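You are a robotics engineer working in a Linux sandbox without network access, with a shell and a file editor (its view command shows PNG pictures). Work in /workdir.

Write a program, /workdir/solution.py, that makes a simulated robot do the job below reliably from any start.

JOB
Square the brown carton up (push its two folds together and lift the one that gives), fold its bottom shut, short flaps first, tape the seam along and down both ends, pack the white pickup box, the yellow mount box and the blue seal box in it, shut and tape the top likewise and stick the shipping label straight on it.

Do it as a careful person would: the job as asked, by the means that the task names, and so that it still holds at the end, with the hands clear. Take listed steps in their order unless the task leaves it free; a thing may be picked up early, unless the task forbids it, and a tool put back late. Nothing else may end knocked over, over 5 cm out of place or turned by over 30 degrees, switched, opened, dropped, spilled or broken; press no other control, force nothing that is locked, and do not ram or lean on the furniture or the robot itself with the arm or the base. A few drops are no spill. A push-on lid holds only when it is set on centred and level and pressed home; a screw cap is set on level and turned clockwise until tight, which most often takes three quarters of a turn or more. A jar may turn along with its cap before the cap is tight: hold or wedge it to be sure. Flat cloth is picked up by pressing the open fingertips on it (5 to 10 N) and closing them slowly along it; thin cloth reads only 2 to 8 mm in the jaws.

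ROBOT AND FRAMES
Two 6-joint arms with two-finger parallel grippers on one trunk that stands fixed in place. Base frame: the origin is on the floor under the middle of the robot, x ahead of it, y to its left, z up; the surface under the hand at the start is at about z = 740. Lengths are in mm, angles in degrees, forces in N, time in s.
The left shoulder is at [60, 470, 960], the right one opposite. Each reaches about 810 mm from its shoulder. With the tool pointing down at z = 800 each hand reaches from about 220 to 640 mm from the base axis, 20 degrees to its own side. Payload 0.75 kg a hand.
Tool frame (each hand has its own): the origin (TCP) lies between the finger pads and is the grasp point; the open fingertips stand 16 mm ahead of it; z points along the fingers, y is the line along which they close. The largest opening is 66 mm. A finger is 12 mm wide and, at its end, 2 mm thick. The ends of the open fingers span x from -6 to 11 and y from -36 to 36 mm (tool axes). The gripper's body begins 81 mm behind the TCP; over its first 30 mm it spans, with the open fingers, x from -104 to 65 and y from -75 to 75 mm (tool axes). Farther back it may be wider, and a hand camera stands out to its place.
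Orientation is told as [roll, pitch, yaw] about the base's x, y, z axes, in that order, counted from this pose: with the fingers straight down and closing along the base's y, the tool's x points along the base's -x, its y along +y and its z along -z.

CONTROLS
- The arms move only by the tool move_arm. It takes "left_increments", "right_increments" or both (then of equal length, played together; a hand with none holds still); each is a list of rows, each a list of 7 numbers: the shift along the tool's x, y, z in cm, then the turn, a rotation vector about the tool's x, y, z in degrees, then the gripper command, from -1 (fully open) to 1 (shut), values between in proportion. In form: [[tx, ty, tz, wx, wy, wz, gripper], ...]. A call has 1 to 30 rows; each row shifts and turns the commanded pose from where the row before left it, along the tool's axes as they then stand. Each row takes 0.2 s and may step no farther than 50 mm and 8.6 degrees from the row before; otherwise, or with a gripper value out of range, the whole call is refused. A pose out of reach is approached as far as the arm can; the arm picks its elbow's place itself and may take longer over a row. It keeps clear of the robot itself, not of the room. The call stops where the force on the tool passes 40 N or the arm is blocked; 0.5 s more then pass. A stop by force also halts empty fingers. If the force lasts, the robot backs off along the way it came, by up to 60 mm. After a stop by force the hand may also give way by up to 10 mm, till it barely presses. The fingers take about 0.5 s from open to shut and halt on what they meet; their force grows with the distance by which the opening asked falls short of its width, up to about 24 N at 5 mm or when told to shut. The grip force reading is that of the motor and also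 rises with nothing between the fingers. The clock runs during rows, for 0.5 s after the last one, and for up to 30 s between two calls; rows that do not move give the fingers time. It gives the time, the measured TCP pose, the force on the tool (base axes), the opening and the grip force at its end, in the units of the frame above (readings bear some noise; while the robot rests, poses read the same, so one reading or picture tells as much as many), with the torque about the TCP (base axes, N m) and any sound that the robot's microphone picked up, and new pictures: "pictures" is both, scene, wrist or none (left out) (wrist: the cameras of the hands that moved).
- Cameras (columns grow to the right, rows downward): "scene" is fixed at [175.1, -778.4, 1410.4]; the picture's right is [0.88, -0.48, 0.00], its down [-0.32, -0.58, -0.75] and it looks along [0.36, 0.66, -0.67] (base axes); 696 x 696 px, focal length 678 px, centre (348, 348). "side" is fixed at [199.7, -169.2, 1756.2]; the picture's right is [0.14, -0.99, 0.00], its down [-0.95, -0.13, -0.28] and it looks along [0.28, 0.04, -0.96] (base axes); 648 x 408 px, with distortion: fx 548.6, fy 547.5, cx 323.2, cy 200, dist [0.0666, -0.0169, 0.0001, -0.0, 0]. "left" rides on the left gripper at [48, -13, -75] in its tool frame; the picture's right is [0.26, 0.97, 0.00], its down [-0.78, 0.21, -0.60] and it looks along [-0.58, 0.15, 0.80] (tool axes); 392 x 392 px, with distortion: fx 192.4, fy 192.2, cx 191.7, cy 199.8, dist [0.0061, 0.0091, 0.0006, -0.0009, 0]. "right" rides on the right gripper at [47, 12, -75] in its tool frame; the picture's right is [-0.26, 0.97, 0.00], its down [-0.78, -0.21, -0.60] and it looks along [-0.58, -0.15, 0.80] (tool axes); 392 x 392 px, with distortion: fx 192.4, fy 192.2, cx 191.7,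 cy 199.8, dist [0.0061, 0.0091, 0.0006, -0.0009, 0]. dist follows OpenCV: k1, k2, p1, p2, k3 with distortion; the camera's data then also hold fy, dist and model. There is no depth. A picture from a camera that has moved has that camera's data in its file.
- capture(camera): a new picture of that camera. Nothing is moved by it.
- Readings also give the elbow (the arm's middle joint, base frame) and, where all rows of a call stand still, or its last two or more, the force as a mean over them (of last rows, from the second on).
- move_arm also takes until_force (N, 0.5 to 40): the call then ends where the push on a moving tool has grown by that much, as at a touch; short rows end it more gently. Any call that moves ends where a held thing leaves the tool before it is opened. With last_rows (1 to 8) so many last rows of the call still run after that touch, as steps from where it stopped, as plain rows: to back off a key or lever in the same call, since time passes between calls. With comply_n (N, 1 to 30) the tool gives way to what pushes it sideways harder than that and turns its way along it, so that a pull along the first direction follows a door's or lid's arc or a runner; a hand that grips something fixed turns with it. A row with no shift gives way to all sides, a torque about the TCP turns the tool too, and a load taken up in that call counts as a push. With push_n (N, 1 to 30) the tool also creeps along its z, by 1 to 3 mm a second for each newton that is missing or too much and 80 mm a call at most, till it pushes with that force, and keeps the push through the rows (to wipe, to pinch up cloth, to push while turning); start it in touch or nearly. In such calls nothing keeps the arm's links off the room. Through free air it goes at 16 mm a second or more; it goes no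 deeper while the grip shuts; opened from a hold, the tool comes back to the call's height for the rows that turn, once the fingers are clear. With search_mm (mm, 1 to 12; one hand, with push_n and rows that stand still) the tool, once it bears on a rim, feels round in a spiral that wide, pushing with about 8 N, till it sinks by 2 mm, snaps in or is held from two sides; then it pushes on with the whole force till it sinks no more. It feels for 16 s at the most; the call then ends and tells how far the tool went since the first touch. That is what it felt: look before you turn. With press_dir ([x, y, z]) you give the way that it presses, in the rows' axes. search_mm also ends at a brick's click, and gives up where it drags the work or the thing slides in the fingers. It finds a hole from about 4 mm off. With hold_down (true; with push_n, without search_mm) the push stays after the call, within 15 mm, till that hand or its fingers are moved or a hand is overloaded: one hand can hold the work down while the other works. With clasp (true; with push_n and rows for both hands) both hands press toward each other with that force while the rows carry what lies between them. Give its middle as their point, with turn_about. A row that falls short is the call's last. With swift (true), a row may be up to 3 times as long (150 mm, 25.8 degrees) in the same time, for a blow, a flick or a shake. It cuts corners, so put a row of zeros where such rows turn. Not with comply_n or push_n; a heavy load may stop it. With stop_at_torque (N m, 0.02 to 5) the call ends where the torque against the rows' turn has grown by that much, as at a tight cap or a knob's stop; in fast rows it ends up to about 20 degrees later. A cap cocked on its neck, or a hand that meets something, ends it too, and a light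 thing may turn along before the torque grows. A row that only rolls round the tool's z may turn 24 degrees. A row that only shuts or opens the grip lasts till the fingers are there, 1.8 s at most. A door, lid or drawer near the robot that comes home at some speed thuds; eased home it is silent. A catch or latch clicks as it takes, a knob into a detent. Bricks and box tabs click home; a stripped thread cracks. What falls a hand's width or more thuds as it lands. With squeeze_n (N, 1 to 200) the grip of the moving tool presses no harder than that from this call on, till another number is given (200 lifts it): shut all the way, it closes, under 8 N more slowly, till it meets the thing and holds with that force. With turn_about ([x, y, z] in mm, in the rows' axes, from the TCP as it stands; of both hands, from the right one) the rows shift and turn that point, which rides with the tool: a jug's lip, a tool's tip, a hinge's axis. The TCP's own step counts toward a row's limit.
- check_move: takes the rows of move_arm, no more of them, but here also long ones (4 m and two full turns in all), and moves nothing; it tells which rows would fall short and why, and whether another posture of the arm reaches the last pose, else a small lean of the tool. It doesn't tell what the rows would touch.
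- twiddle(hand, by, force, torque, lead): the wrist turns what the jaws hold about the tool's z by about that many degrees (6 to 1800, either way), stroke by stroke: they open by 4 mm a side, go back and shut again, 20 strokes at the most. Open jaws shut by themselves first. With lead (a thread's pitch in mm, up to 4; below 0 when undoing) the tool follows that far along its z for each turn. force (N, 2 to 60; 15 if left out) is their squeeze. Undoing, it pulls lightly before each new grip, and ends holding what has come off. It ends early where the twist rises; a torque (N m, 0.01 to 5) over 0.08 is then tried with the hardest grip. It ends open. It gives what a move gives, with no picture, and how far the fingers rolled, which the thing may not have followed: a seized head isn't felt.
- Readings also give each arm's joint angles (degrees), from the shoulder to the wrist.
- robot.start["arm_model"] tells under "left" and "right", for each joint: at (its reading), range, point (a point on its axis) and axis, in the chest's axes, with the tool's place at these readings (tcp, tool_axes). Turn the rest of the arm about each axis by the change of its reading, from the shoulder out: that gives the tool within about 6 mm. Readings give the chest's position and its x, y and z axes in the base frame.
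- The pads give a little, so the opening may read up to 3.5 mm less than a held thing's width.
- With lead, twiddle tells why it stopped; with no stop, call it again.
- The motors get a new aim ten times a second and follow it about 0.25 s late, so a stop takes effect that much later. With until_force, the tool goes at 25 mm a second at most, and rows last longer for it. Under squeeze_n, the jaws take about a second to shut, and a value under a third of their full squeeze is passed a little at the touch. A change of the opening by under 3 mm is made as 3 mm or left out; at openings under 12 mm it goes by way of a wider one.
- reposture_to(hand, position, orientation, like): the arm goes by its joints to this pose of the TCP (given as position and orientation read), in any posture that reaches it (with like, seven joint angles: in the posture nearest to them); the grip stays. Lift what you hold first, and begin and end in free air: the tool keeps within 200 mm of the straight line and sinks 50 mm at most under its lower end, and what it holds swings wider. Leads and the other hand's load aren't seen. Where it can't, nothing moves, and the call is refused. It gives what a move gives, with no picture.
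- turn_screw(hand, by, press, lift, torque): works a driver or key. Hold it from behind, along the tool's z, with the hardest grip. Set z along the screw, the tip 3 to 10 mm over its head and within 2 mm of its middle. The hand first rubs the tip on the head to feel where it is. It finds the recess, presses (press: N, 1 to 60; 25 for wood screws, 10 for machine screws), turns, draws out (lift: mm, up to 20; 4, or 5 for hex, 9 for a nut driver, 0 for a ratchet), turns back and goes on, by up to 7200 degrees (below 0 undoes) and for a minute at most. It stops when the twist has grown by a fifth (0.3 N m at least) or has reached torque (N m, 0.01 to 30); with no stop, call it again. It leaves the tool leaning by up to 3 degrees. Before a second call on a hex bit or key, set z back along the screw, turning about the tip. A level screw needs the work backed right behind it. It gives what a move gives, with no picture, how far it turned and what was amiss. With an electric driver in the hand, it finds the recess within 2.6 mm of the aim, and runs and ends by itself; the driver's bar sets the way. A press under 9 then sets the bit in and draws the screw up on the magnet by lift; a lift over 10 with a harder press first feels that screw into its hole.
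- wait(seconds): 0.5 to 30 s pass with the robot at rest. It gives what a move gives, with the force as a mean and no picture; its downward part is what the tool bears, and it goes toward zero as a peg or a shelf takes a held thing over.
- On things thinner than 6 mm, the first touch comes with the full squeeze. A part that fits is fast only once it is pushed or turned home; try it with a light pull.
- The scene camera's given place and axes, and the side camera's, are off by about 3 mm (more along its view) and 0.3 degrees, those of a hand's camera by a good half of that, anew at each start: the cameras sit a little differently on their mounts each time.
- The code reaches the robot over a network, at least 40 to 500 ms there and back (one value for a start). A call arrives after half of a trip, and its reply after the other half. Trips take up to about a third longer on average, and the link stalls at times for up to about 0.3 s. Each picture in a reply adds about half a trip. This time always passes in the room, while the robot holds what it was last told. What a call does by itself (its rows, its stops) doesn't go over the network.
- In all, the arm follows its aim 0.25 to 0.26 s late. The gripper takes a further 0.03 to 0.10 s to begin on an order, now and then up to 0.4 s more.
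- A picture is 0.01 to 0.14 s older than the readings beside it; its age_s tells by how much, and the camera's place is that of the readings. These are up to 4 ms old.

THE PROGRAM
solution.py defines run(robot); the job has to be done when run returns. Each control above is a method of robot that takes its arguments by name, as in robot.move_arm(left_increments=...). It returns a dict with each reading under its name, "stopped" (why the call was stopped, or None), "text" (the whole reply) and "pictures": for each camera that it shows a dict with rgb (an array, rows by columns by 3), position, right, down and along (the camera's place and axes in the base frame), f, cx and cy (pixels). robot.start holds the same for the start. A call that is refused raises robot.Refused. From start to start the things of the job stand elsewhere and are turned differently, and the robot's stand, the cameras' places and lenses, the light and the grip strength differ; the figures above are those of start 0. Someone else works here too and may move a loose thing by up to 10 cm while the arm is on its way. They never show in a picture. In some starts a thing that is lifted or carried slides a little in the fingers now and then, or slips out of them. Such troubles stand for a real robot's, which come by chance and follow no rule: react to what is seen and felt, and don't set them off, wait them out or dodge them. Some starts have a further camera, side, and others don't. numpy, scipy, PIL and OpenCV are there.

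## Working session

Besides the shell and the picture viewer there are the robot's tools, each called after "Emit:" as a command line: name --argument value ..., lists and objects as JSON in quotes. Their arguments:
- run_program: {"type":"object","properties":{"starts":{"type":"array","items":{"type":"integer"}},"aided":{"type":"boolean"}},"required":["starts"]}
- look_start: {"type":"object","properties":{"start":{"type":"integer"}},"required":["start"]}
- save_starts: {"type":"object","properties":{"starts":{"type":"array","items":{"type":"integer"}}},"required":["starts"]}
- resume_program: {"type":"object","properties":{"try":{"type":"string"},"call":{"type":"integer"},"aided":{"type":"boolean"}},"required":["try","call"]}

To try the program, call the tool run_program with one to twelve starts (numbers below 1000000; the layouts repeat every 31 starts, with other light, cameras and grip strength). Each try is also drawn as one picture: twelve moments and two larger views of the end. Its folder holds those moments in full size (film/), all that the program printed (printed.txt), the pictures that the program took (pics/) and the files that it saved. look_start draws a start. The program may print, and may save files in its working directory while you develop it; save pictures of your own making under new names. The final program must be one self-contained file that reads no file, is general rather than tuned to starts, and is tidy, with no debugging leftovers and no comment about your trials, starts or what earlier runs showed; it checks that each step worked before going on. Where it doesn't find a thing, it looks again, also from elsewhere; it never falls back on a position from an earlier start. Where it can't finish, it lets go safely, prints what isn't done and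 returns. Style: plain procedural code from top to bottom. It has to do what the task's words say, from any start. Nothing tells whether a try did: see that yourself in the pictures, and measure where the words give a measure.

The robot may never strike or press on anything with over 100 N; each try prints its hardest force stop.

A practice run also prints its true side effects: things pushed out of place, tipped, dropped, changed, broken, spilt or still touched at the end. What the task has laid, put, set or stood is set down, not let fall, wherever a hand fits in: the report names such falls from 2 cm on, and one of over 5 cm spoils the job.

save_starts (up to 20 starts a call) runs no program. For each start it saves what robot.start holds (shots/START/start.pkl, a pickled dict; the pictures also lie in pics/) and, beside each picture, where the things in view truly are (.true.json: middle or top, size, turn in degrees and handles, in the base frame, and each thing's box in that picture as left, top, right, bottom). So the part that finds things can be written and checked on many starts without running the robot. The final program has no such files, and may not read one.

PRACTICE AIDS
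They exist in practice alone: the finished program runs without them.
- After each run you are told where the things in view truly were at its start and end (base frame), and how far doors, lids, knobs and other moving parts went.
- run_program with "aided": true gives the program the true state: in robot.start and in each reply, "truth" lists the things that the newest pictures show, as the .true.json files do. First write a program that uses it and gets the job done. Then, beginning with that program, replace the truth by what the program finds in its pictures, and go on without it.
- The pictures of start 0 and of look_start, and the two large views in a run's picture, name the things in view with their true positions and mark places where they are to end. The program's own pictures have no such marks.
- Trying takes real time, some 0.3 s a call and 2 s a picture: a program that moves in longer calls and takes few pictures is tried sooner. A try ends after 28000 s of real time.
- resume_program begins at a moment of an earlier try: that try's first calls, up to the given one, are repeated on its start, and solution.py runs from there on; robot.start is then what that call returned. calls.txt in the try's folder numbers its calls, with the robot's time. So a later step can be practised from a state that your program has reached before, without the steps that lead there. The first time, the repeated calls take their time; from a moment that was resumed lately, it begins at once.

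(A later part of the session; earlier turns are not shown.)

Emit:
run_program --starts '[274,275,276,277,278,279,280,281,282,283,284,295]' --aided false

```text
start 274: the program ran to its end; ended at 2960 s after 1326 calls; force stops 0; side effects: none; picture: runs/108_start274/film.png
truly, at the start (base frame, mm): white pickup box middle [380.0, -408.0, 757.0], turned 44.0 degrees; brown carton inside top [414.0, 39.0, 818.0], turned -90.0 degrees; yellow mount box middle [368.0, 284.0, 760.0], turned -10.0 degrees; blue seal box middle [388.0, 191.0, 755.0], turned 168.0 degrees; shipping label middle [490.0, -350.0, 815.0], turned -90.0 degrees; brown carton back bottom flap middle [370.0, -111.0, 751.0], turned to 0.0 degrees (shut 90.0, open 0.0); brown carton right bottom flap middle [374.0, -146.0, 744.0], turned to -0.0 degrees (shut 90.0, open 0.0); brown carton back wall middle [459.0, -111.0, 751.0], turned to 178.0 degrees (shut 90.0, open 0.0); brown carton left bottom flap middle [374.0, 74.0, 748.0], turned to 0.0 degrees (shut 90.0, open 0.0); brown carton right wall middle [458.0, -146.0, 744.0], turned to 2.0 degrees (shut 90.0, open 0.0); brown carton front bottom flap middle [370.0, 39.0, 742.0], turned to 0.0 degrees (shut 90.0, open 0.0); brown carton left wall middle [459.0, 74.0, 748.0], turned to 2.0 degrees (shut 90.0, open 0.0); brown carton back top flap middle [547.0, -111.0, 751.0], turned to 0.0 degrees (shut 90.0, open 0.0); brown carton right top flap middle [543.0, -146.0, 744.0], turned to -0.0 degrees (shut 90.0, open 0.0); brown carton left top flap middle [544.0, 74.0, 748.0], turned to 0.0 degrees (shut 90.0, open 0.0); red tape gun middle [524.0, 331.0, 769.0], turned -80.0 degrees
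truly, at the end (base frame, mm): brown carton middle [442.0, -60.0, 792.0], turned -141.0 degrees; white pickup box middle [337.0, -6.0, 764.0], turned -140.0 degrees; brown carton inside top [394.0, 0.0, 748.0], turned -141.0 degrees; yellow mount box middle [371.0, -64.0, 767.0], turned 39.0 degrees; blue seal box middle [438.0, 31.0, 762.0], turned 39.0 degrees; shipping label middle [490.0, -350.0, 815.0], turned -90.0 degrees; label feeder middle [516.0, -350.0, 777.0], turned -90.0 degrees
truly, parts that move: brown carton back bottom flap turns from 90 (shut) to 0 (open) degrees: 0 at the start, -0.5 to 90.3 on the way, 90 at the end; brown carton right bottom flap turns from 90 (shut) to 0 (open) degrees: -0 at the start, -0 to 105.2 on the way, 89.7 at the end; brown carton back wall turns from 90 (shut) to 0 (open) degrees: 178 at the start, 45 to 178 on the way, 92.6 at the end; brown carton left bottom flap turns from 90 (shut) to 0 (open) degrees: 0 at the start, -0.6 to 101.5 on the way, 89.7 at the end; brown carton right wall turns from 90 (shut) to 0 (open) degrees: 2 at the start, 2 to 135 on the way, 87.4 at the end; brown carton front bottom flap turns from 90 (shut) to 0 (open) degrees: 0 at the start, -4.2 to 90.3 on the way, 90 at the end; brown carton left wall turns from 90 (shut) to 0 (open) degrees: 2 at the start, 2 to 135 on the way, 87.4 at the end; brown carton back top flap turns from 90 (shut) to 0 (open) degrees: 0 at the start, -33.5 to 90.3 on the way, 89.9 at the end
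Could not shut and tape its top: the tape gun slipped out of the left hand.
Could not shut and tape its top: the tape gun is not in sight.
Could not shut and tape its top: the tape gun is not in sight.
Could not shut and tape its top: the tape gun is not in sight.
Not done: shut and tape its top, stick the label on, put the tape gun back, take the hands away.

start 275: the program ran to its end; ended at 1818 s after 935 calls; force stops 0; side effects: none; picture: runs/108_start275/film.png
truly, at the start (base frame, mm): brown carton middle [389.0, -92.0, 742.0], turned -98.0 degrees; white pickup box middle [347.0, -466.0, 757.0], turned 74.0 degrees; brown carton inside top [344.0, -86.0, 818.0], turned -98.0 degrees; yellow mount box middle [317.0, 345.0, 760.0], turned -43.0 degrees; blue seal box middle [335.0, 95.0, 755.0], turned -144.0 degrees; shipping label middle [555.0, -363.0, 815.0], turned -101.0 degrees; brown carton left bottom flap middle [310.0, -45.0, 748.0], turned to 0.0 degrees (shut 90.0, open 0.0); brown carton left wall middle [394.0, -58.0, 748.0], turned to 2.0 degrees (shut 90.0, open 0.0); brown carton front bottom flap middle [301.0, -80.0, 742.0], turned to 0.0 degrees (shut 90.0, open 0.0); brown carton left top flap middle [478.0, -70.0, 748.0], turned to 0.0 degrees (shut 90.0, open 0.0); brown carton front top flap middle [477.0, -105.0, 742.0], turned to 0.0 degrees (shut 90.0, open 0.0); brown carton back wall middle [367.0, -241.0, 751.0], turned to 178.0 degrees (shut 90.0, open 0.0); brown carton back bottom flap middle [279.0, -228.0, 751.0], turned to 0.0 degrees (shut 90.0, open 0.0); brown carton back top flap middle [455.0, -254.0, 751.0], turned to 0.0 degrees (shut 90.0, open 0.0); red tape gun middle [504.0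, 320.0, 769.0], turned -65.0 degrees; label feeder middle [581.0, -368.0, 777.0], turned -101.0 degrees
truly, at the end (base frame, mm): brown carton middle [471.0, 8.0, 792.0], turned -92.0 degrees; white pickup box middle [362.0, -33.0, 764.0], turned 89.0 degrees; brown carton inside top [394.0, 10.0, 748.0], turned -92.0 degrees; blue seal box middle [400.0, 68.0, 762.0], turned 178.0 degrees; shipping label middle [363.0, 9.0, 845.0], turned -2.0 degrees
truly, parts that move: brown carton left bottom flap turns from 90 (shut) to 0 (open) degrees: 0 at the start, 0 to 103.4 on the way, 89.7 at the end; brown carton left wall turns from 90 (shut) to 0 (open) degrees: 2 at the start, 2 to 135 on the way, 87.4 at the end; brown carton front bottom flap turns from 90 (shut) to 0 (open) degrees: 0 at the start, -4 to 90.3 on the way, 90 at the end; brown carton left top flap turns from 90 (shut) to 0 (open) degrees: 0 at the start, -1.1 to 99.7 on the way, 90 at the end; brown carton front top flap turns from 90 (shut) to 0 (open) degrees: 0 at the start, -40.6 to 90.3 on the way, 90.2 at the end; brown carton back wall turns from 90 (shut) to 0 (open) degrees: 178 at the start, 45 to 178 on the way, 92.6 at the end; brown carton back bottom flap turns from 90 (shut) to 0 (open) degrees: 0 at the start, -0.4 to 90.3 on the way, 90 at the end; brown carton back top flap turns from 90 (shut) to 0 (open) degrees: 0 at the start, -33.9 to 90.3 on the way, 90.3 at the end
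The carton is packed, taped and labelled.

start 276: the program ran to its end; ended at 1960 s after 1030 calls; force stops 0; side effects: none; picture: runs/108_start276/film.png
truly, at the start (base frame, mm): brown carton middle [410.0, -148.0, 742.0], turned -85.0 degrees; white pickup box middle [392.0, -447.0, 757.0], turned 177.0 degrees; brown carton inside top [365.0, -152.0, 818.0], turned -85.0 degrees; yellow mount box middle [300.0, 214.0, 760.0], turned 137.0 degrees; blue seal box middle [281.0, 71.0, 755.0], turned -1.0 degrees; shipping label middle [532.0, -512.0, 815.0], turned -111.0 degrees; brown carton left bottom flap middle [322.0, -120.0, 748.0], turned to 0.0 degrees (shut 90.0, open 0.0); brown carton back bottom flap middle [334.0, -305.0, 751.0], turned to 0.0 degrees (shut 90.0, open 0.0); brown carton left wall middle [407.0, -113.0, 748.0], turned to 2.0 degrees (shut 90.0, open 0.0); brown carton back wall middle [422.0, -297.0, 751.0], turned to 178.0 degrees (shut 90.0, open 0.0); brown carton front bottom flap middle [321.0, -156.0, 742.0], turned to 0.0 degrees (shut 90.0, open 0.0); brown carton back top flap middle [511.0, -290.0, 751.0], turned to 0.0 degrees (shut 90.0, open 0.0); brown carton left top flap middle [491.0, -106.0, 748.0], turned to 0.0 degrees (shut 90.0, open 0.0); red tape gun middle [469.0, 198.0, 769.0], turned -72.0 degrees; label feeder middle [556.0, -521.0, 777.0], turned -111.0 degrees; brown carton front top flap middle [498.0, -140.0, 742.0], turned to 0.0 degrees (shut 90.0, open 0.0)
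truly, at the end (base frame, mm): brown carton middle [465.0, -109.0, 792.0], turned -92.0 degrees; white pickup box middle [353.0, -149.0, 764.0], turned -92.0 degrees; brown carton inside top [389.0, -107.0, 748.0], turned -92.0 degrees; yellow mount box middle [422.0, -161.0, 767.0], turned -93.0 degrees; blue seal box middle [392.0, -52.0, 762.0], turned -91.0 degrees; shipping label middle [355.0, -110.0, 845.0], turned -2.0 degrees; brown carton right top flap middle [385.0, -183.0, 839.0], turned to 90.0 degrees (shut 90.0, open 0.0); brown carton right wall middle [385.0, -222.0, 792.0], turned to 87.9 degrees (shut 90.0, open 0.0)
truly, parts that move: brown carton left bottom flap turns from 90 (shut) to 0 (open) degrees: 0 at the start, -0.2 to 101.5 on the way, 89.7 at the end; brown carton back bottom flap turns from 90 (shut) to 0 (open) degrees: 0 at the start, 0 to 90.3 on the way, 90 at the end; brown carton left wall turns from 90 (shut) to 0 (open) degrees: 2 at the start, 2 to 135 on the way, 87.9 at the end; brown carton back wall turns from 90 (shut) to 0 (open) degrees: 178 at the start, 45 to 178 on the way, 92.1 at the end; brown carton front bottom flap turns from 90 (shut) to 0 (open) degrees: 0 at the start, -3.6 to 90.3 on the way, 90 at the end; brown carton back top flap turns from 90 (shut) to 0 (open) degrees: 0 at the start, -32.9 to 90.3 on the way, 90.3 at the end; brown carton left top flap turns from 90 (shut) to 0 (open) degrees: 0 at the start, -0.8 to 99.7 on the way, 90 at the end; brown carton front top flap turns from 90 (shut) to 0 (open) degrees: 0 at the start, -39.7 to 90.3 on the way, 90.2 at the end
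The carton is packed, taped and labelled.

start 277: the program ran to its end; ended at 2013 s after 951 calls; force stops 0; side effects: none; picture: runs/108_start277/film.png
truly, at the start (base frame, mm): white pickup box middle [388.0, -458.0, 757.0], turned -48.0 degrees; brown carton inside top [380.0, -105.0, 818.0], turned -95.0 degrees; yellow mount box middle [403.0, 304.0, 760.0], turned -122.0 degrees; blue seal box middle [335.0, 63.0, 755.0], turned -11.0 degrees; shipping label middle [492.0, -496.0, 815.0], turned -90.0 degrees; brown carton back bottom flap middle [322.0, -251.0, 751.0], turned to 0.0 degrees (shut 90.0, open 0.0); brown carton left bottom flap middle [343.0, -67.0, 748.0], turned to 0.0 degrees (shut 90.0, open 0.0); brown carton right bottom flap middle [323.0, -286.0, 744.0], turned to -0.0 degrees (shut 90.0, open 0.0); brown carton back wall middle [411.0, -259.0, 751.0], turned to 178.0 degrees (shut 90.0, open 0.0); brown carton right wall middle [407.0, -294.0, 744.0], turned to 2.0 degrees (shut 90.0, open 0.0); brown carton front bottom flap middle [336.0, -101.0, 742.0], turned to 0.0 degrees (shut 90.0, open 0.0); brown carton left wall middle [427.0, -74.0, 748.0], turned to 2.0 degrees (shut 90.0, open 0.0); brown carton back top flap middle [499.0, -267.0, 751.0], turned to 0.0 degrees (shut 90.0, open 0.0); brown carton right top flap middle [492.0, -301.0, 744.0], turned to -0.0 degrees (shut 90.0, open 0.0); brown carton left top flap middle [512.0, -82.0, 748.0], turned to 0.0 degrees (shut 90.0, open 0.0); brown carton front top flap middle [513.0, -117.0, 742.0], turned to 0.0 degrees (shut 90.0, open 0.0)
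truly, at the end (base frame, mm): brown carton middle [467.0, 8.0, 792.0], turned -92.0 degrees; white pickup box middle [357.0, -27.0, 764.0], turned 89.0 degrees; brown carton inside top [391.0, 11.0, 748.0], turned -92.0 degrees; yellow mount box middle [424.0, -46.0, 767.0], turned 87.0 degrees; blue seal box middle [393.0, 64.0, 762.0], turned -92.0 degrees; shipping label middle [358.0, 11.0, 845.0], turned -2.0 degrees; label feeder middle [518.0, -496.0, 777.0], turned -90.0 degrees
truly, parts that move: brown carton back bottom flap turns from 90 (shut) to 0 (open) degrees: 0 at the start, 0 to 90.3 on the way, 90 at the end; brown carton left bottom flap turns from 90 (shut) to 0 (open) degrees: 0 at the start, 0 to 103.5 on the way, 89.7 at the end; brown carton right bottom flap turns from 90 (shut) to 0 (open) degrees: -0 at the start, -0.2 to 103.2 on the way, 89.7 at the end; brown carton back wall turns from 90 (shut) to 0 (open) degrees: 178 at the start, 45 to 178 on the way, 92.6 at the end; brown carton right wall turns from 90 (shut) to 0 (open) degrees: 2 at the start, 2 to 135 on the way, 87.4 at the end; brown carton front bottom flap turns from 90 (shut) to 0 (open) degrees: 0 at the start, -3.8 to 90.3 on the way, 90 at the end; brown carton left wall turns from 90 (shut) to 0 (open) degrees: 2 at the start, 2 to 135 on the way, 87.4 at the end; brown carton back top flap turns from 90 (shut) to 0 (open) degrees: 0 at the start, -33.2 to 90.3 on the way, 90.3 at the end
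The carton is packed, taped and labelled.

start 278: the program ran to its end; ended at 1922 s after 960 calls; force stops 0; side effects: none; picture: runs/108_start278/film.png
truly, at the start (base frame, mm): white pickup box middle [340.0, -550.0, 757.0], turned 18.0 degrees; brown carton inside top [415.0, -125.0, 818.0], turned -90.0 degrees; yellow mount box middle [348.0, 178.0, 760.0], turned -154.0 degrees; blue seal box middle [327.0, 30.0, 755.0], turned 56.0 degrees; shipping label middle [490.0, -500.0, 815.0], turned -90.0 degrees; brown carton left bottom flap middle [375.0, -90.0, 748.0], turned to 0.0 degrees (shut 90.0, open 0.0); brown carton front bottom flap middle [371.0, -125.0, 742.0], turned to 0.0 degrees (shut 90.0, open 0.0); brown carton left wall middle [460.0, -90.0, 748.0], turned to 2.0 degrees (shut 90.0, open 0.0); brown carton back bottom flap middle [371.0, -275.0, 751.0], turned to 0.0 degrees (shut 90.0, open 0.0); brown carton right bottom flap middle [375.0, -310.0, 744.0], turned to -0.0 degrees (shut 90.0, open 0.0); brown carton back wall middle [460.0, -275.0, 751.0], turned to 178.0 degrees (shut 90.0, open 0.0); brown carton right wall middle [460.0, -310.0, 744.0], turned to 2.0 degrees (shut 90.0, open 0.0); brown carton left top flap middle [545.0, -90.0, 748.0], turned to 0.0 degrees (shut 90.0, open 0.0); brown carton front top flap middle [549.0, -125.0, 742.0], turned to 0.0 degrees (shut 90.0, open 0.0); red tape gun middle [524.0, 181.0, 769.0], turned -80.0 degrees; brown carton back top flap middle [549.0, -275.0, 751.0], turned to 0.0 degrees (shut 90.0, open 0.0)
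truly, at the end (base frame, mm): brown carton middle [462.0, 14.0, 792.0], turned -91.0 degrees; white pickup box middle [349.0, -26.0, 764.0], turned 88.0 degrees; brown carton inside top [385.0, 15.0, 748.0], turned -91.0 degrees; yellow mount box middle [419.0, -40.0, 767.0], turned -91.0 degrees; blue seal box middle [388.0, 70.0, 762.0], turned -92.0 degrees; shipping label middle [354.0, 12.0, 845.0], turned -1.0 degrees; label feeder middle [516.0, -500.0, 777.0], turned -90.0 degrees
truly, parts that move: brown carton left bottom flap turns from 90 (shut) to 0 (open) degrees: 0 at the start, 0 to 105 on the way, 89.7 at the end; brown carton front bottom flap turns from 90 (shut) to 0 (open) degrees: 0 at the start, -3.3 to 90.3 on the way, 90 at the end; brown carton left wall turns from 90 (shut) to 0 (open) degrees: 2 at the start, 2 to 135 on the way, 87.4 at the end; brown carton back bottom flap turns from 90 (shut) to 0 (open) degrees: 0 at the start, 0 to 90.3 on the way, 90 at the end; brown carton right bottom flap turns from 90 (shut) to 0 (open) degrees: -0 at the start, -0.2 to 100.1 on the way, 89.7 at the end; brown carton back wall turns from 90 (shut) to 0 (open) degrees: 178 at the start, 45 to 178 on the way, 92.6 at the end; brown carton right wall turns from 90 (shut) to 0 (open) degrees: 2 at the start, 2 to 135 on the way, 87.4 at the end; brown carton left top flap turns from 90 (shut) to 0 (open) degrees: 0 at the start, 0 to 100 on the way, 90 at the end
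The carton is packed, taped and labelled.

start 279: the program ran to its end; ended at 1937 s after 1016 calls; force stops 0; side effects: none; picture: runs/108_start279/film.png
truly, at the start (base frame, mm): brown carton middle [502.0, -70.0, 742.0], turned -75.0 degrees; white pickup box middle [441.0, -453.0, 757.0], turned 178.0 degrees; brown carton inside top [458.0, -81.0, 818.0], turned -75.0 degrees; yellow mount box middle [413.0, 248.0, 760.0], turned -18.0 degrees; blue seal box middle [373.0, 132.0, 755.0], turned -160.0 degrees; shipping label middle [555.0, -451.0, 815.0], turned -97.0 degrees; brown carton back bottom flap middle [453.0, -238.0, 751.0], turned to 0.0 degrees (shut 90.0, open 0.0); brown carton right bottom flap middle [466.0, -271.0, 744.0], turned to -0.0 degrees (shut 90.0, open 0.0); brown carton back wall middle [539.0, -215.0, 751.0], turned to 178.0 degrees (shut 90.0, open 0.0); brown carton right wall middle [548.0, -249.0, 744.0], turned to 2.0 degrees (shut 90.0, open 0.0); brown carton front bottom flap middle [416.0, -93.0, 742.0], turned to 0.0 degrees (shut 90.0, open 0.0); brown carton left bottom flap middle [410.0, -58.0, 748.0], turned to 0.0 degrees (shut 90.0, open 0.0); label feeder middle [581.0, -455.0, 777.0], turned -97.0 degrees; brown carton left wall middle [493.0, -36.0, 748.0], turned to 2.0 degrees (shut 90.0, open 0.0); brown carton back top flap middle [625.0, -193.0, 751.0], turned to 0.0 degrees (shut 90.0, open 0.0); brown carton right top flap middle [630.0, -228.0, 744.0], turned to -0.0 degrees (shut 90.0, open 0.0)
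truly, at the end (base frame, mm): brown carton middle [493.0, 27.0, 792.0], turned -92.0 degrees; white pickup box middle [381.0, -19.0, 764.0], turned -92.0 degrees; brown carton inside top [416.0, 30.0, 748.0], turned -92.0 degrees; yellow mount box middle [450.0, -27.0, 767.0], turned 87.0 degrees; blue seal box middle [421.0, 83.0, 762.0], turned -92.0 degrees; shipping label middle [379.0, 25.0, 845.0], turned -2.0 degrees
truly, parts that move: brown carton back bottom flap turns from 90 (shut) to 0 (open) degrees: 0 at the start, -0.3 to 90.3 on the way, 90 at the end; brown carton right bottom flap turns from 90 (shut) to 0 (open) degrees: -0 at the start, -1 to 100.4 on the way, 89.7 at the end; brown carton back wall turns from 90 (shut) to 0 (open) degrees: 178 at the start, 45 to 178 on the way, 92.6 at the end; brown carton right wall turns from 90 (shut) to 0 (open) degrees: 2 at the start, 2 to 135 on the way, 87.4 at the end; brown carton front bottom flap turns from 90 (shut) to 0 (open) degrees: 0 at the start, -3.8 to 90.3 on the way, 90 at the end; brown carton left bottom flap turns from 90 (shut) to 0 (open) degrees: 0 at the start, -0.9 to 103.9 on the way, 89.7 at the end; brown carton left wall turns from 90 (shut) to 0 (open) degrees: 2 at the start, 2 to 135 on the way, 87.4 at the end; brown carton back top flap turns from 90 (shut) to 0 (open) degrees: 0 at the start, -34.6 to 90.3 on the way, 90.3 at the end
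The carton is packed, taped and labelled.

start 280: the program ran to its end; ended at 2389 s after 1249 calls; force stops 0; side effects: none; picture: runs/108_start280/film.png
truly, at the start (base frame, mm): brown carton middle [434.0, -104.0, 742.0], turned -70.0 degrees; white pickup box middle [380.0, -488.0, 757.0], turned -118.0 degrees; brown carton inside top [392.0, -119.0, 818.0], turned -70.0 degrees; yellow mount box middle [325.0, 210.0, 760.0], turned 48.0 degrees; blue seal box middle [310.0, 308.0, 755.0], turned -84.0 degrees; shipping label middle [520.0, -428.0, 815.0], turned -123.0 degrees; brown carton left wall middle [422.0, -71.0, 748.0], turned to 2.0 degrees (shut 90.0, open 0.0); brown carton left bottom flap middle [342.0, -99.0, 748.0], turned to 0.0 degrees (shut 90.0, open 0.0); brown carton left top flap middle [502.0, -42.0, 748.0], turned to 0.0 degrees (shut 90.0, open 0.0); red tape gun middle [475.0, 234.0, 769.0], turned -98.0 degrees; brown carton front bottom flap middle [350.0, -134.0, 742.0], turned to 0.0 degrees (shut 90.0, open 0.0); brown carton front top flap middle [517.0, -74.0, 742.0], turned to 0.0 degrees (shut 90.0, open 0.0); brown carton back bottom flap middle [401.0, -275.0, 751.0], turned to 0.0 degrees (shut 90.0, open 0.0); brown carton right bottom flap middle [416.0, -306.0, 744.0], turned to -0.0 degrees (shut 90.0, open 0.0); brown carton back wall middle [484.0, -245.0, 751.0], turned to 178.0 degrees (shut 90.0, open 0.0); brown carton right wall middle [496.0, -278.0, 744.0], turned to 2.0 degrees (shut 90.0, open 0.0)
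truly, at the end (base frame, mm): brown carton middle [470.0, -55.0, 792.0], turned -91.0 degrees; white pickup box middle [363.0, -89.0, 764.0], turned 90.0 degrees; brown carton inside top [393.0, -54.0, 748.0], turned -91.0 degrees; yellow mount box middle [430.0, -103.0, 767.0], turned -85.0 degrees; blue seal box middle [395.0, 5.0, 762.0], turned 180.0 degrees; shipping label middle [363.0, -60.0, 845.0], turned -2.0 degrees; label feeder middle [541.0, -442.0, 777.0], turned -123.0 degrees
truly, parts that move: brown carton left wall turns from 90 (shut) to 0 (open) degrees: 2 at the start, 2 to 135 on the way, 87.4 at the end; brown carton left bottom flap turns from 90 (shut) to 0 (open) degrees: 0 at the start, 0 to 101.2 on the way, 89.7 at the end; brown carton left top flap turns from 90 (shut) to 0 (open) degrees: 0 at the start, -0.2 to 99.8 on the way, 89.9 at the end; brown carton front bottom flap turns from 90 (shut) to 0 (open) degrees: 0 at the start, -3.6 to 90.3 on the way, 90 at the end; brown carton front top flap turns from 90 (shut) to 0 (open) degrees: 0 at the start, -38 to 90.3 on the way, 90.2 at the end; brown carton back bottom flap turns from 90 (shut) to 0 (open) degrees: 0 at the start, -0.8 to 90.3 on the way, 90 at the end; brown carton right bottom flap turns from 90 (shut) to 0 (open) degrees: -0 at the start, -0.1 to 102.9 on the way, 89.7 at the end; brown carton back wall turns from 90 (shut) to 0 (open) degrees: 178 at the start, 45 to 178 on the way, 92.6 at the end
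The carton is packed, taped and labelled.

start 281: the program ran to its end; ended at 1892 s after 982 calls; force stops 0; side effects: none; picture: runs/108_start281/film.png
truly, at the start (base frame, mm): white pickup box middle [318.0, -412.0, 757.0], turned -163.0 degrees; brown carton inside top [362.0, -92.0, 818.0], turned -77.0 degrees; yellow mount box middle [306.0, 227.0, 760.0], turned -35.0 degrees; blue seal box middle [303.0, 104.0, 755.0], turned -80.0 degrees; shipping label middle [443.0, -417.0, 815.0], turned -95.0 degrees; label feeder middle [469.0, -420.0, 777.0], turned -95.0 degrees; brown carton back wall middle [440.0, -227.0, 751.0], turned to 178.0 degrees (shut 90.0, open 0.0); brown carton back bottom flap middle [353.0, -248.0, 751.0], turned to 0.0 degrees (shut 90.0, open 0.0); brown carton back top flap middle [526.0, -207.0, 751.0], turned to 0.0 degrees (shut 90.0, open 0.0); leaflet middle [703.0, -263.0, 873.0], turned -106.0 degrees; brown carton left bottom flap middle [314.0, -67.0, 748.0], turned to 0.0 degrees (shut 90.0, open 0.0); brown carton front bottom flap middle [319.0, -102.0, 742.0], turned to 0.0 degrees (shut 90.0, open 0.0); brown carton left wall middle [397.0, -47.0, 748.0], turned to 2.0 degrees (shut 90.0, open 0.0); brown carton front top flap middle [492.0, -61.0, 742.0], turned to 0.0 degrees (shut 90.0, open 0.0); brown carton left top flap middle [480.0, -28.0, 748.0], turned to 0.0 degrees (shut 90.0, open 0.0); red tape gun middle [487.0, 218.0, 769.0], turned -103.0 degrees
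truly, at the end (base frame, mm): brown carton middle [467.0, -111.0, 792.0], turned -90.0 degrees; white pickup box middle [357.0, -153.0, 764.0], turned -91.0 degrees; brown carton inside top [390.0, -111.0, 748.0], turned -90.0 degrees; yellow mount box middle [420.0, -162.0, 767.0], turned 93.0 degrees; blue seal box middle [389.0, -54.0, 762.0], turned 0.0 degrees; shipping label middle [356.0, -115.0, 845.0], turned 0.0 degrees; label feeder middle [469.0, -420.0, 777.0], turned -95.0 degrees; brown carton right top flap middle [388.0, -188.0, 839.0], turned to 89.9 degrees (shut 90.0, open 0.0); brown carton right wall middle [389.0, -226.0, 792.0], turned to 87.4 degrees (shut 90.0, open 0.0)
truly, parts that move: brown carton back wall turns from 90 (shut) to 0 (open) degrees: 178 at the start, 45 to 178 on the way, 92.6 at the end; brown carton back bottom flap turns from 90 (shut) to 0 (open) degrees: 0 at the start, 0 to 90.3 on the way, 90 at the end; brown carton back top flap turns from 90 (shut) to 0 (open) degrees: 0 at the start, -32.7 to 90.3 on the way, 90.3 at the end; brown carton left bottom flap turns from 90 (shut) to 0 (open) degrees: 0 at the start, 0 to 100.3 on the way, 89.7 at the end; brown carton front bottom flap turns from 90 (shut) to 0 (open) degrees: 0 at the start, -3.6 to 90.3 on the way, 90 at the end; brown carton left wall turns from 90 (shut) to 0 (open) degrees: 2 at the start, 2 to 135 on the way, 87.4 at the end; brown carton front top flap turns from 90 (shut) to 0 (open) degrees: 0 at the start, -37.8 to 90.3 on the way, 90.2 at the end; brown carton left top flap turns from 90 (shut) to 0 (open) degrees: 0 at the start, -0.1 to 100.1 on the way, 89.9 at the end
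The carton is packed, taped and labelled.

start 282: the program ran to its end; ended at 1898 s after 965 calls; force stops 0; side effects: none; picture: runs/108_start282/film.png
truly, at the start (base frame, mm): white pickup box middle [340.0, -482.0, 757.0], turned 82.0 degrees; brown carton inside top [356.0, -34.0, 818.0], turned -97.0 degrees; yellow mount box middle [386.0, 313.0, 760.0], turned -56.0 degrees; blue seal box middle [302.0, 142.0, 755.0], turned 148.0 degrees; shipping label middle [460.0, -442.0, 815.0], turned -89.0 degrees; brown carton back wall middle [382.0, -188.0, 751.0], turned to 178.0 degrees (shut 90.0, open 0.0); brown carton right wall middle [377.0, -223.0, 744.0], turned to 2.0 degrees (shut 90.0, open 0.0); brown carton back bottom flap middle [293.0, -177.0, 751.0], turned to 0.0 degrees (shut 90.0, open 0.0); brown carton right bottom flap middle [293.0, -213.0, 744.0], turned to -0.0 degrees (shut 90.0, open 0.0); brown carton back top flap middle [470.0, -199.0, 751.0], turned to 0.0 degrees (shut 90.0, open 0.0); brown carton left bottom flap middle [320.0, 6.0, 748.0], turned to 0.0 degrees (shut 90.0, open 0.0); brown carton right top flap middle [462.0, -233.0, 744.0], turned to -0.0 degrees (shut 90.0, open 0.0); brown carton front bottom flap middle [312.0, -28.0, 742.0], turned to 0.0 degrees (shut 90.0, open 0.0); brown carton left wall middle [404.0, -4.0, 748.0], turned to 2.0 degrees (shut 90.0, open 0.0); label feeder middle [486.0, -441.0, 777.0], turned -89.0 degrees; brown carton front top flap middle [488.0, -50.0, 742.0], turned to 0.0 degrees (shut 90.0, open 0.0)
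truly, at the end (base frame, mm): brown carton middle [462.0, -48.0, 792.0], turned -93.0 degrees; white pickup box middle [351.0, -86.0, 764.0], turned -93.0 degrees; brown carton inside top [385.0, -45.0, 748.0], turned -93.0 degrees; yellow mount box middle [418.0, -100.0, 767.0], turned 90.0 degrees; blue seal box middle [389.0, 8.0, 762.0], turned 87.0 degrees; shipping label middle [351.0, -48.0, 845.0], turned -2.0 degrees; label feeder middle [486.0, -441.0, 777.0], turned -89.0 degrees
truly, parts that move: brown carton back wall turns from 90 (shut) to 0 (open) degrees: 178 at the start, 45 to 178 on the way, 92.2 at the end; brown carton right wall turns from 90 (shut) to 0 (open) degrees: 2 at the start, 2 to 135 on the way, 87.8 at the end; brown carton back bottom flap turns from 90 (shut) to 0 (open) degrees: 0 at the start, 0 to 90.3 on the way, 90 at the end; brown carton right bottom flap turns from 90 (shut) to 0 (open) degrees: -0 at the start, -0.4 to 101.6 on the way, 89.7 at the end; brown carton back top flap turns from 90 (shut) to 0 (open) degrees: 0 at the start, -30.5 to 90.3 on the way, 90.3 at the end; brown carton left bottom flap turns from 90 (shut) to 0 (open) degrees: 0 at the start, 0 to 102.1 on the way, 89.7 at the end; brown carton right top flap turns from 90 (shut) to 0 (open) degrees: -0 at the start, -0.5 to 100 on the way, 90 at the end; brown carton front bottom flap turns from 90 (shut) to 0 (open) degrees: 0 at the start, -3.7 to 90.3 on the way, 90 at the end
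The carton is packed, taped and labelled.

start 283: the program ran to its end; ended at 2183 s after 967 calls; force stops 0; side effects: none; picture: runs/108_start283/film.png
truly, at the start (base frame, mm): white pickup box middle [287.0, -346.0, 757.0], turned -19.0 degrees; brown carton inside top [435.0, -28.0, 818.0], turned -112.0 degrees; yellow mount box middle [249.0, 361.0, 760.0], turned -107.0 degrees; blue seal box middle [251.0, 14.0, 755.0], turned -152.0 degrees; shipping label middle [444.0, -407.0, 815.0], turned -91.0 degrees; brown carton back wall middle [421.0, -184.0, 751.0], turned to 178.0 degrees (shut 90.0, open 0.0); brown carton back bottom flap middle [338.0, -151.0, 751.0], turned to 0.0 degrees (shut 90.0, open 0.0); brown carton right top flap middle [487.0, -248.0, 744.0], turned to -0.0 degrees (shut 90.0, open 0.0); brown carton back top flap middle [503.0, -217.0, 751.0], turned to 0.0 degrees (shut 90.0, open 0.0); label feeder middle [470.0, -408.0, 777.0], turned -91.0 degrees; brown carton left bottom flap middle [410.0, 19.0, 748.0], turned to 0.0 degrees (shut 90.0, open 0.0); red tape gun middle [394.0, 294.0, 769.0], turned -89.0 degrees; brown carton front bottom flap middle [393.0, -12.0, 742.0], turned to 0.0 degrees (shut 90.0, open 0.0); brown carton front top flap middle [559.0, -77.0, 742.0], turned to 0.0 degrees (shut 90.0, open 0.0); brown carton left wall middle [489.0, -12.0, 748.0], turned to 2.0 degrees (shut 90.0, open 0.0); brown carton left top flap middle [568.0, -43.0, 748.0], turned to 0.0 degrees (shut 90.0, open 0.0)
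truly, at the end (base frame, mm): brown carton middle [467.0, -43.0, 792.0], turned -91.0 degrees; white pickup box middle [357.0, -87.0, 764.0], turned 89.0 degrees; brown carton inside top [390.0, -42.0, 748.0], turned -91.0 degrees; yellow mount box middle [423.0, -97.0, 767.0], turned -88.0 degrees; blue seal box middle [391.0, 8.0, 762.0], turned 89.0 degrees; shipping label middle [357.0, -43.0, 845.0], turned -1.0 degrees; label feeder middle [470.0, -408.0, 777.0], turned -91.0 degrees; red tape gun middle [392.0, 293.0, 769.0], turned -89.0 degrees
truly, parts that move: brown carton back wall turns from 90 (shut) to 0 (open) degrees: 178 at the start, 45 to 178 on the way, 92.6 at the end; brown carton back bottom flap turns from 90 (shut) to 0 (open) degrees: 0 at the start, 0 to 90.3 on the way, 90 at the end; brown carton right top flap turns from 90 (shut) to 0 (open) degrees: -0 at the start, -0 to 100.1 on the way, 90 at the end; brown carton back top flap turns from 90 (shut) to 0 (open) degrees: 0 at the start, -31.4 to 90.3 on the way, 90.3 at the end; brown carton left bottom flap turns from 90 (shut) to 0 (open) degrees: 0 at the start, 0 to 102.2 on the way, 89.7 at the end; brown carton front bottom flap turns from 90 (shut) to 0 (open) degrees: 0 at the start, -3.9 to 90.3 on the way, 90 at the end; brown carton front top flap turns from 90 (shut) to 0 (open) degrees: 0 at the start, -40.1 to 90.3 on the way, 90.2 at the end; brown carton left wall turns from 90 (shut) to 0 (open) degrees: 2 at the start, 2 to 135 on the way, 87.4 at the end
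The carton is packed, taped and labelled.

start 284: the program ran to its end; ended at 2418 s after 1148 calls; force stops 0; side effects: none; picture: runs/108_start284/film.png
truly, at the start (base frame, mm): brown carton middle [460.0, -75.0, 742.0], turned -90.0 degrees; white pickup box middle [364.0, -401.0, 757.0], turned 100.0 degrees; brown carton inside top [415.0, -75.0, 818.0], turned -90.0 degrees; yellow mount box middle [383.0, 258.0, 760.0], turned -71.0 degrees; blue seal box middle [341.0, 111.0, 755.0], turned -126.0 degrees; shipping label middle [490.0, -450.0, 815.0], turned -90.0 degrees; label feeder middle [516.0, -450.0, 777.0], turned -90.0 degrees; brown carton left bottom flap middle [375.0, -40.0, 748.0], turned to 0.0 degrees (shut 90.0, open 0.0); brown carton back wall middle [460.0, -225.0, 751.0], turned to 178.0 degrees (shut 90.0, open 0.0); brown carton back bottom flap middle [371.0, -225.0, 751.0], turned to 0.0 degrees (shut 90.0, open 0.0); brown carton front bottom flap middle [371.0, -75.0, 742.0], turned to 0.0 degrees (shut 90.0, open 0.0); brown carton back top flap middle [549.0, -225.0, 751.0], turned to 0.0 degrees (shut 90.0, open 0.0); brown carton left wall middle [460.0, -40.0, 748.0], turned to 2.0 degrees (shut 90.0, open 0.0); red tape gun middle [524.0, 231.0, 769.0], turned -80.0 degrees; brown carton left top flap middle [545.0, -40.0, 748.0], turned to 0.0 degrees (shut 90.0, open 0.0); brown carton front top flap middle [549.0, -75.0, 742.0], turned to 0.0 degrees (shut 90.0, open 0.0)
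truly, at the end (base frame, mm): brown carton middle [470.0, -50.0, 792.0], turned -90.0 degrees; white pickup box middle [361.0, -94.0, 764.0], turned -89.0 degrees; brown carton inside top [394.0, -50.0, 748.0], turned -90.0 degrees; yellow mount box middle [428.0, -104.0, 767.0], turned 90.0 degrees; blue seal box middle [395.0, 6.0, 762.0], turned -179.0 degrees; shipping label middle [361.0, -56.0, 845.0], turned 1.0 degrees; label feeder middle [516.0, -450.0, 777.0], turned -90.0 degrees
truly, parts that move: brown carton left bottom flap turns from 90 (shut) to 0 (open) degrees: 0 at the start, -0.1 to 100.6 on the way, 89.7 at the end; brown carton back wall turns from 90 (shut) to 0 (open) degrees: 178 at the start, 45 to 178 on the way, 92.6 at the end; brown carton back bottom flap turns from 90 (shut) to 0 (open) degrees: 0 at the start, 0 to 90.3 on the way, 90 at the end; brown carton front bottom flap turns from 90 (shut) to 0 (open) degrees: 0 at the start, -4 to 90.3 on the way, 90 at the end; brown carton back top flap turns from 90 (shut) to 0 (open) degrees: 0 at the start, -34.1 to 90.3 on the way, 90.2 at the end; brown carton left wall turns from 90 (shut) to 0 (open) degrees: 2 at the start, 2 to 135 on the way, 87.4 at the end; brown carton left top flap turns from 90 (shut) to 0 (open) degrees: 0 at the start, -0.5 to 99.9 on the way, 89.9 at the end; brown carton front top flap turns from 90 (shut) to 0 (open) degrees: 0 at the start, -37.8 to 90.3 on the way, 90.2 at the end
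The carton is packed, taped and labelled.

start 295: the program ran to its end; ended at 2461 s after 1153 calls; force stops 0; side effects: none; picture: runs/108_start295/film.png
truly, at the start (base frame, mm): brown carton middle [485.0, -73.0, 742.0], turned -78.0 degrees; white pickup box middle [391.0, -503.0, 757.0], turned -72.0 degrees; brown carton inside top [441.0, -83.0, 818.0], turned -78.0 degrees; yellow mount box middle [398.0, 240.0, 760.0], turned -95.0 degrees; blue seal box middle [364.0, 99.0, 755.0], turned -164.0 degrees; shipping label middle [599.0, -444.0, 815.0], turned -75.0 degrees; brown carton back bottom flap middle [430.0, -239.0, 751.0], turned to 0.0 degrees (shut 90.0, open 0.0); brown carton back wall middle [517.0, -220.0, 751.0], turned to 178.0 degrees (shut 90.0, open 0.0); brown carton right wall middle [524.0, -254.0, 744.0], turned to 2.0 degrees (shut 90.0, open 0.0); brown carton left bottom flap middle [394.0, -57.0, 748.0], turned to 0.0 degrees (shut 90.0, open 0.0); brown carton right top flap middle [607.0, -236.0, 744.0], turned to -0.0 degrees (shut 90.0, open 0.0); brown carton back top flap middle [603.0, -201.0, 751.0], turned to 0.0 degrees (shut 90.0, open 0.0); brown carton left wall middle [477.0, -39.0, 748.0], turned to 2.0 degrees (shut 90.0, open 0.0); brown carton front bottom flap middle [398.0, -92.0, 742.0], turned to 0.0 degrees (shut 90.0, open 0.0); label feeder middle [624.0, -437.0, 777.0], turned -75.0 degrees; brown carton left top flap middle [560.0, -21.0, 748.0], turned to 0.0 degrees (shut 90.0, open 0.0)
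truly, at the end (base frame, mm): brown carton middle [464.0, 4.0, 792.0], turned -94.0 degrees; white pickup box middle [353.0, -33.0, 764.0], turned -94.0 degrees; yellow mount box middle [419.0, -45.0, 767.0], turned 85.0 degrees; blue seal box middle [393.0, 63.0, 762.0], turned 86.0 degrees; shipping label middle [356.0, 4.0, 845.0], turned -4.0 degrees
truly, parts that move: brown carton back bottom flap turns from 90 (shut) to 0 (open) degrees: 0 at the start, 0 to 90.3 on the way, 90 at the end; brown carton back wall turns from 90 (shut) to 0 (open) degrees: 178 at the start, 45 to 178 on the way, 92.6 at the end; brown carton right wall turns from 90 (shut) to 0 (open) degrees: 2 at the start, 2 to 135 on the way, 87.4 at the end; brown carton left bottom flap turns from 90 (shut) to 0 (open) degrees: 0 at the start, -0.4 to 102 on the way, 89.7 at the end; brown carton right top flap turns from 90 (shut) to 0 (open) degrees: -0 at the start, -0.4 to 99.8 on the way, 90 at the end; brown carton back top flap turns from 90 (shut) to 0 (open) degrees: 0 at the start, -34.9 to 90.3 on the way, 90.3 at the end; brown carton left wall turns from 90 (shut) to 0 (open) degrees: 2 at the start, 2 to 135 on the way, 87.4 at the end; brown carton front bottom flap turns from 90 (shut) to 0 (open) degrees: 0 at the start, -3.6 to 90.3 on the way, 90 at the end
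Could not square the carton up: the flat carton does not follow the fingers.
The carton is packed, taped and labelled.
```

```bash
cd /workdir; ls runs/108_start274 runs/108_start274/film; ls runs/108_start274/pics | tail -130 | head -40; grep -n -i "stop\|held" runs/108_start274/calls.txt | head; wc -l runs/108_start274/calls.txt
```

```text
runs/108_start274:
calls.txt
film
film.png
pics
printed.txt
solution.py

runs/108_start274/film:
00_0s.png
01_54s.png
02_159s.png
03_273s.png
04_420s.png
05_649s.png
06_1001s.png
07_1240s.png
08_1540s.png
09_1897s.png
10_2593s.png
11_2960s.png
226_right.json
226_right.png
232_left.json
232_left.png
266_left.json
266_left.png
272_right.json
272_right.png
299_right.json
299_right.png
305_left.json
305_left.png
328_right.json
328_right.png
334_left.json
334_left.png
353_left.json
353_left.png
359_right.json
359_right.png
376_right.json
376_right.png
382_left.json
382_left.png
405_right.json
405_right.png
410_left.json
410_left.png
444_left.json
444_left.png
450_left.json
450_left.png
506_right.json
506_right.png
512_left.json
512_left.png
528_left.json
528_left.png
534_right.json
534_right.png
1326 runs/108_start274/calls.txt
```

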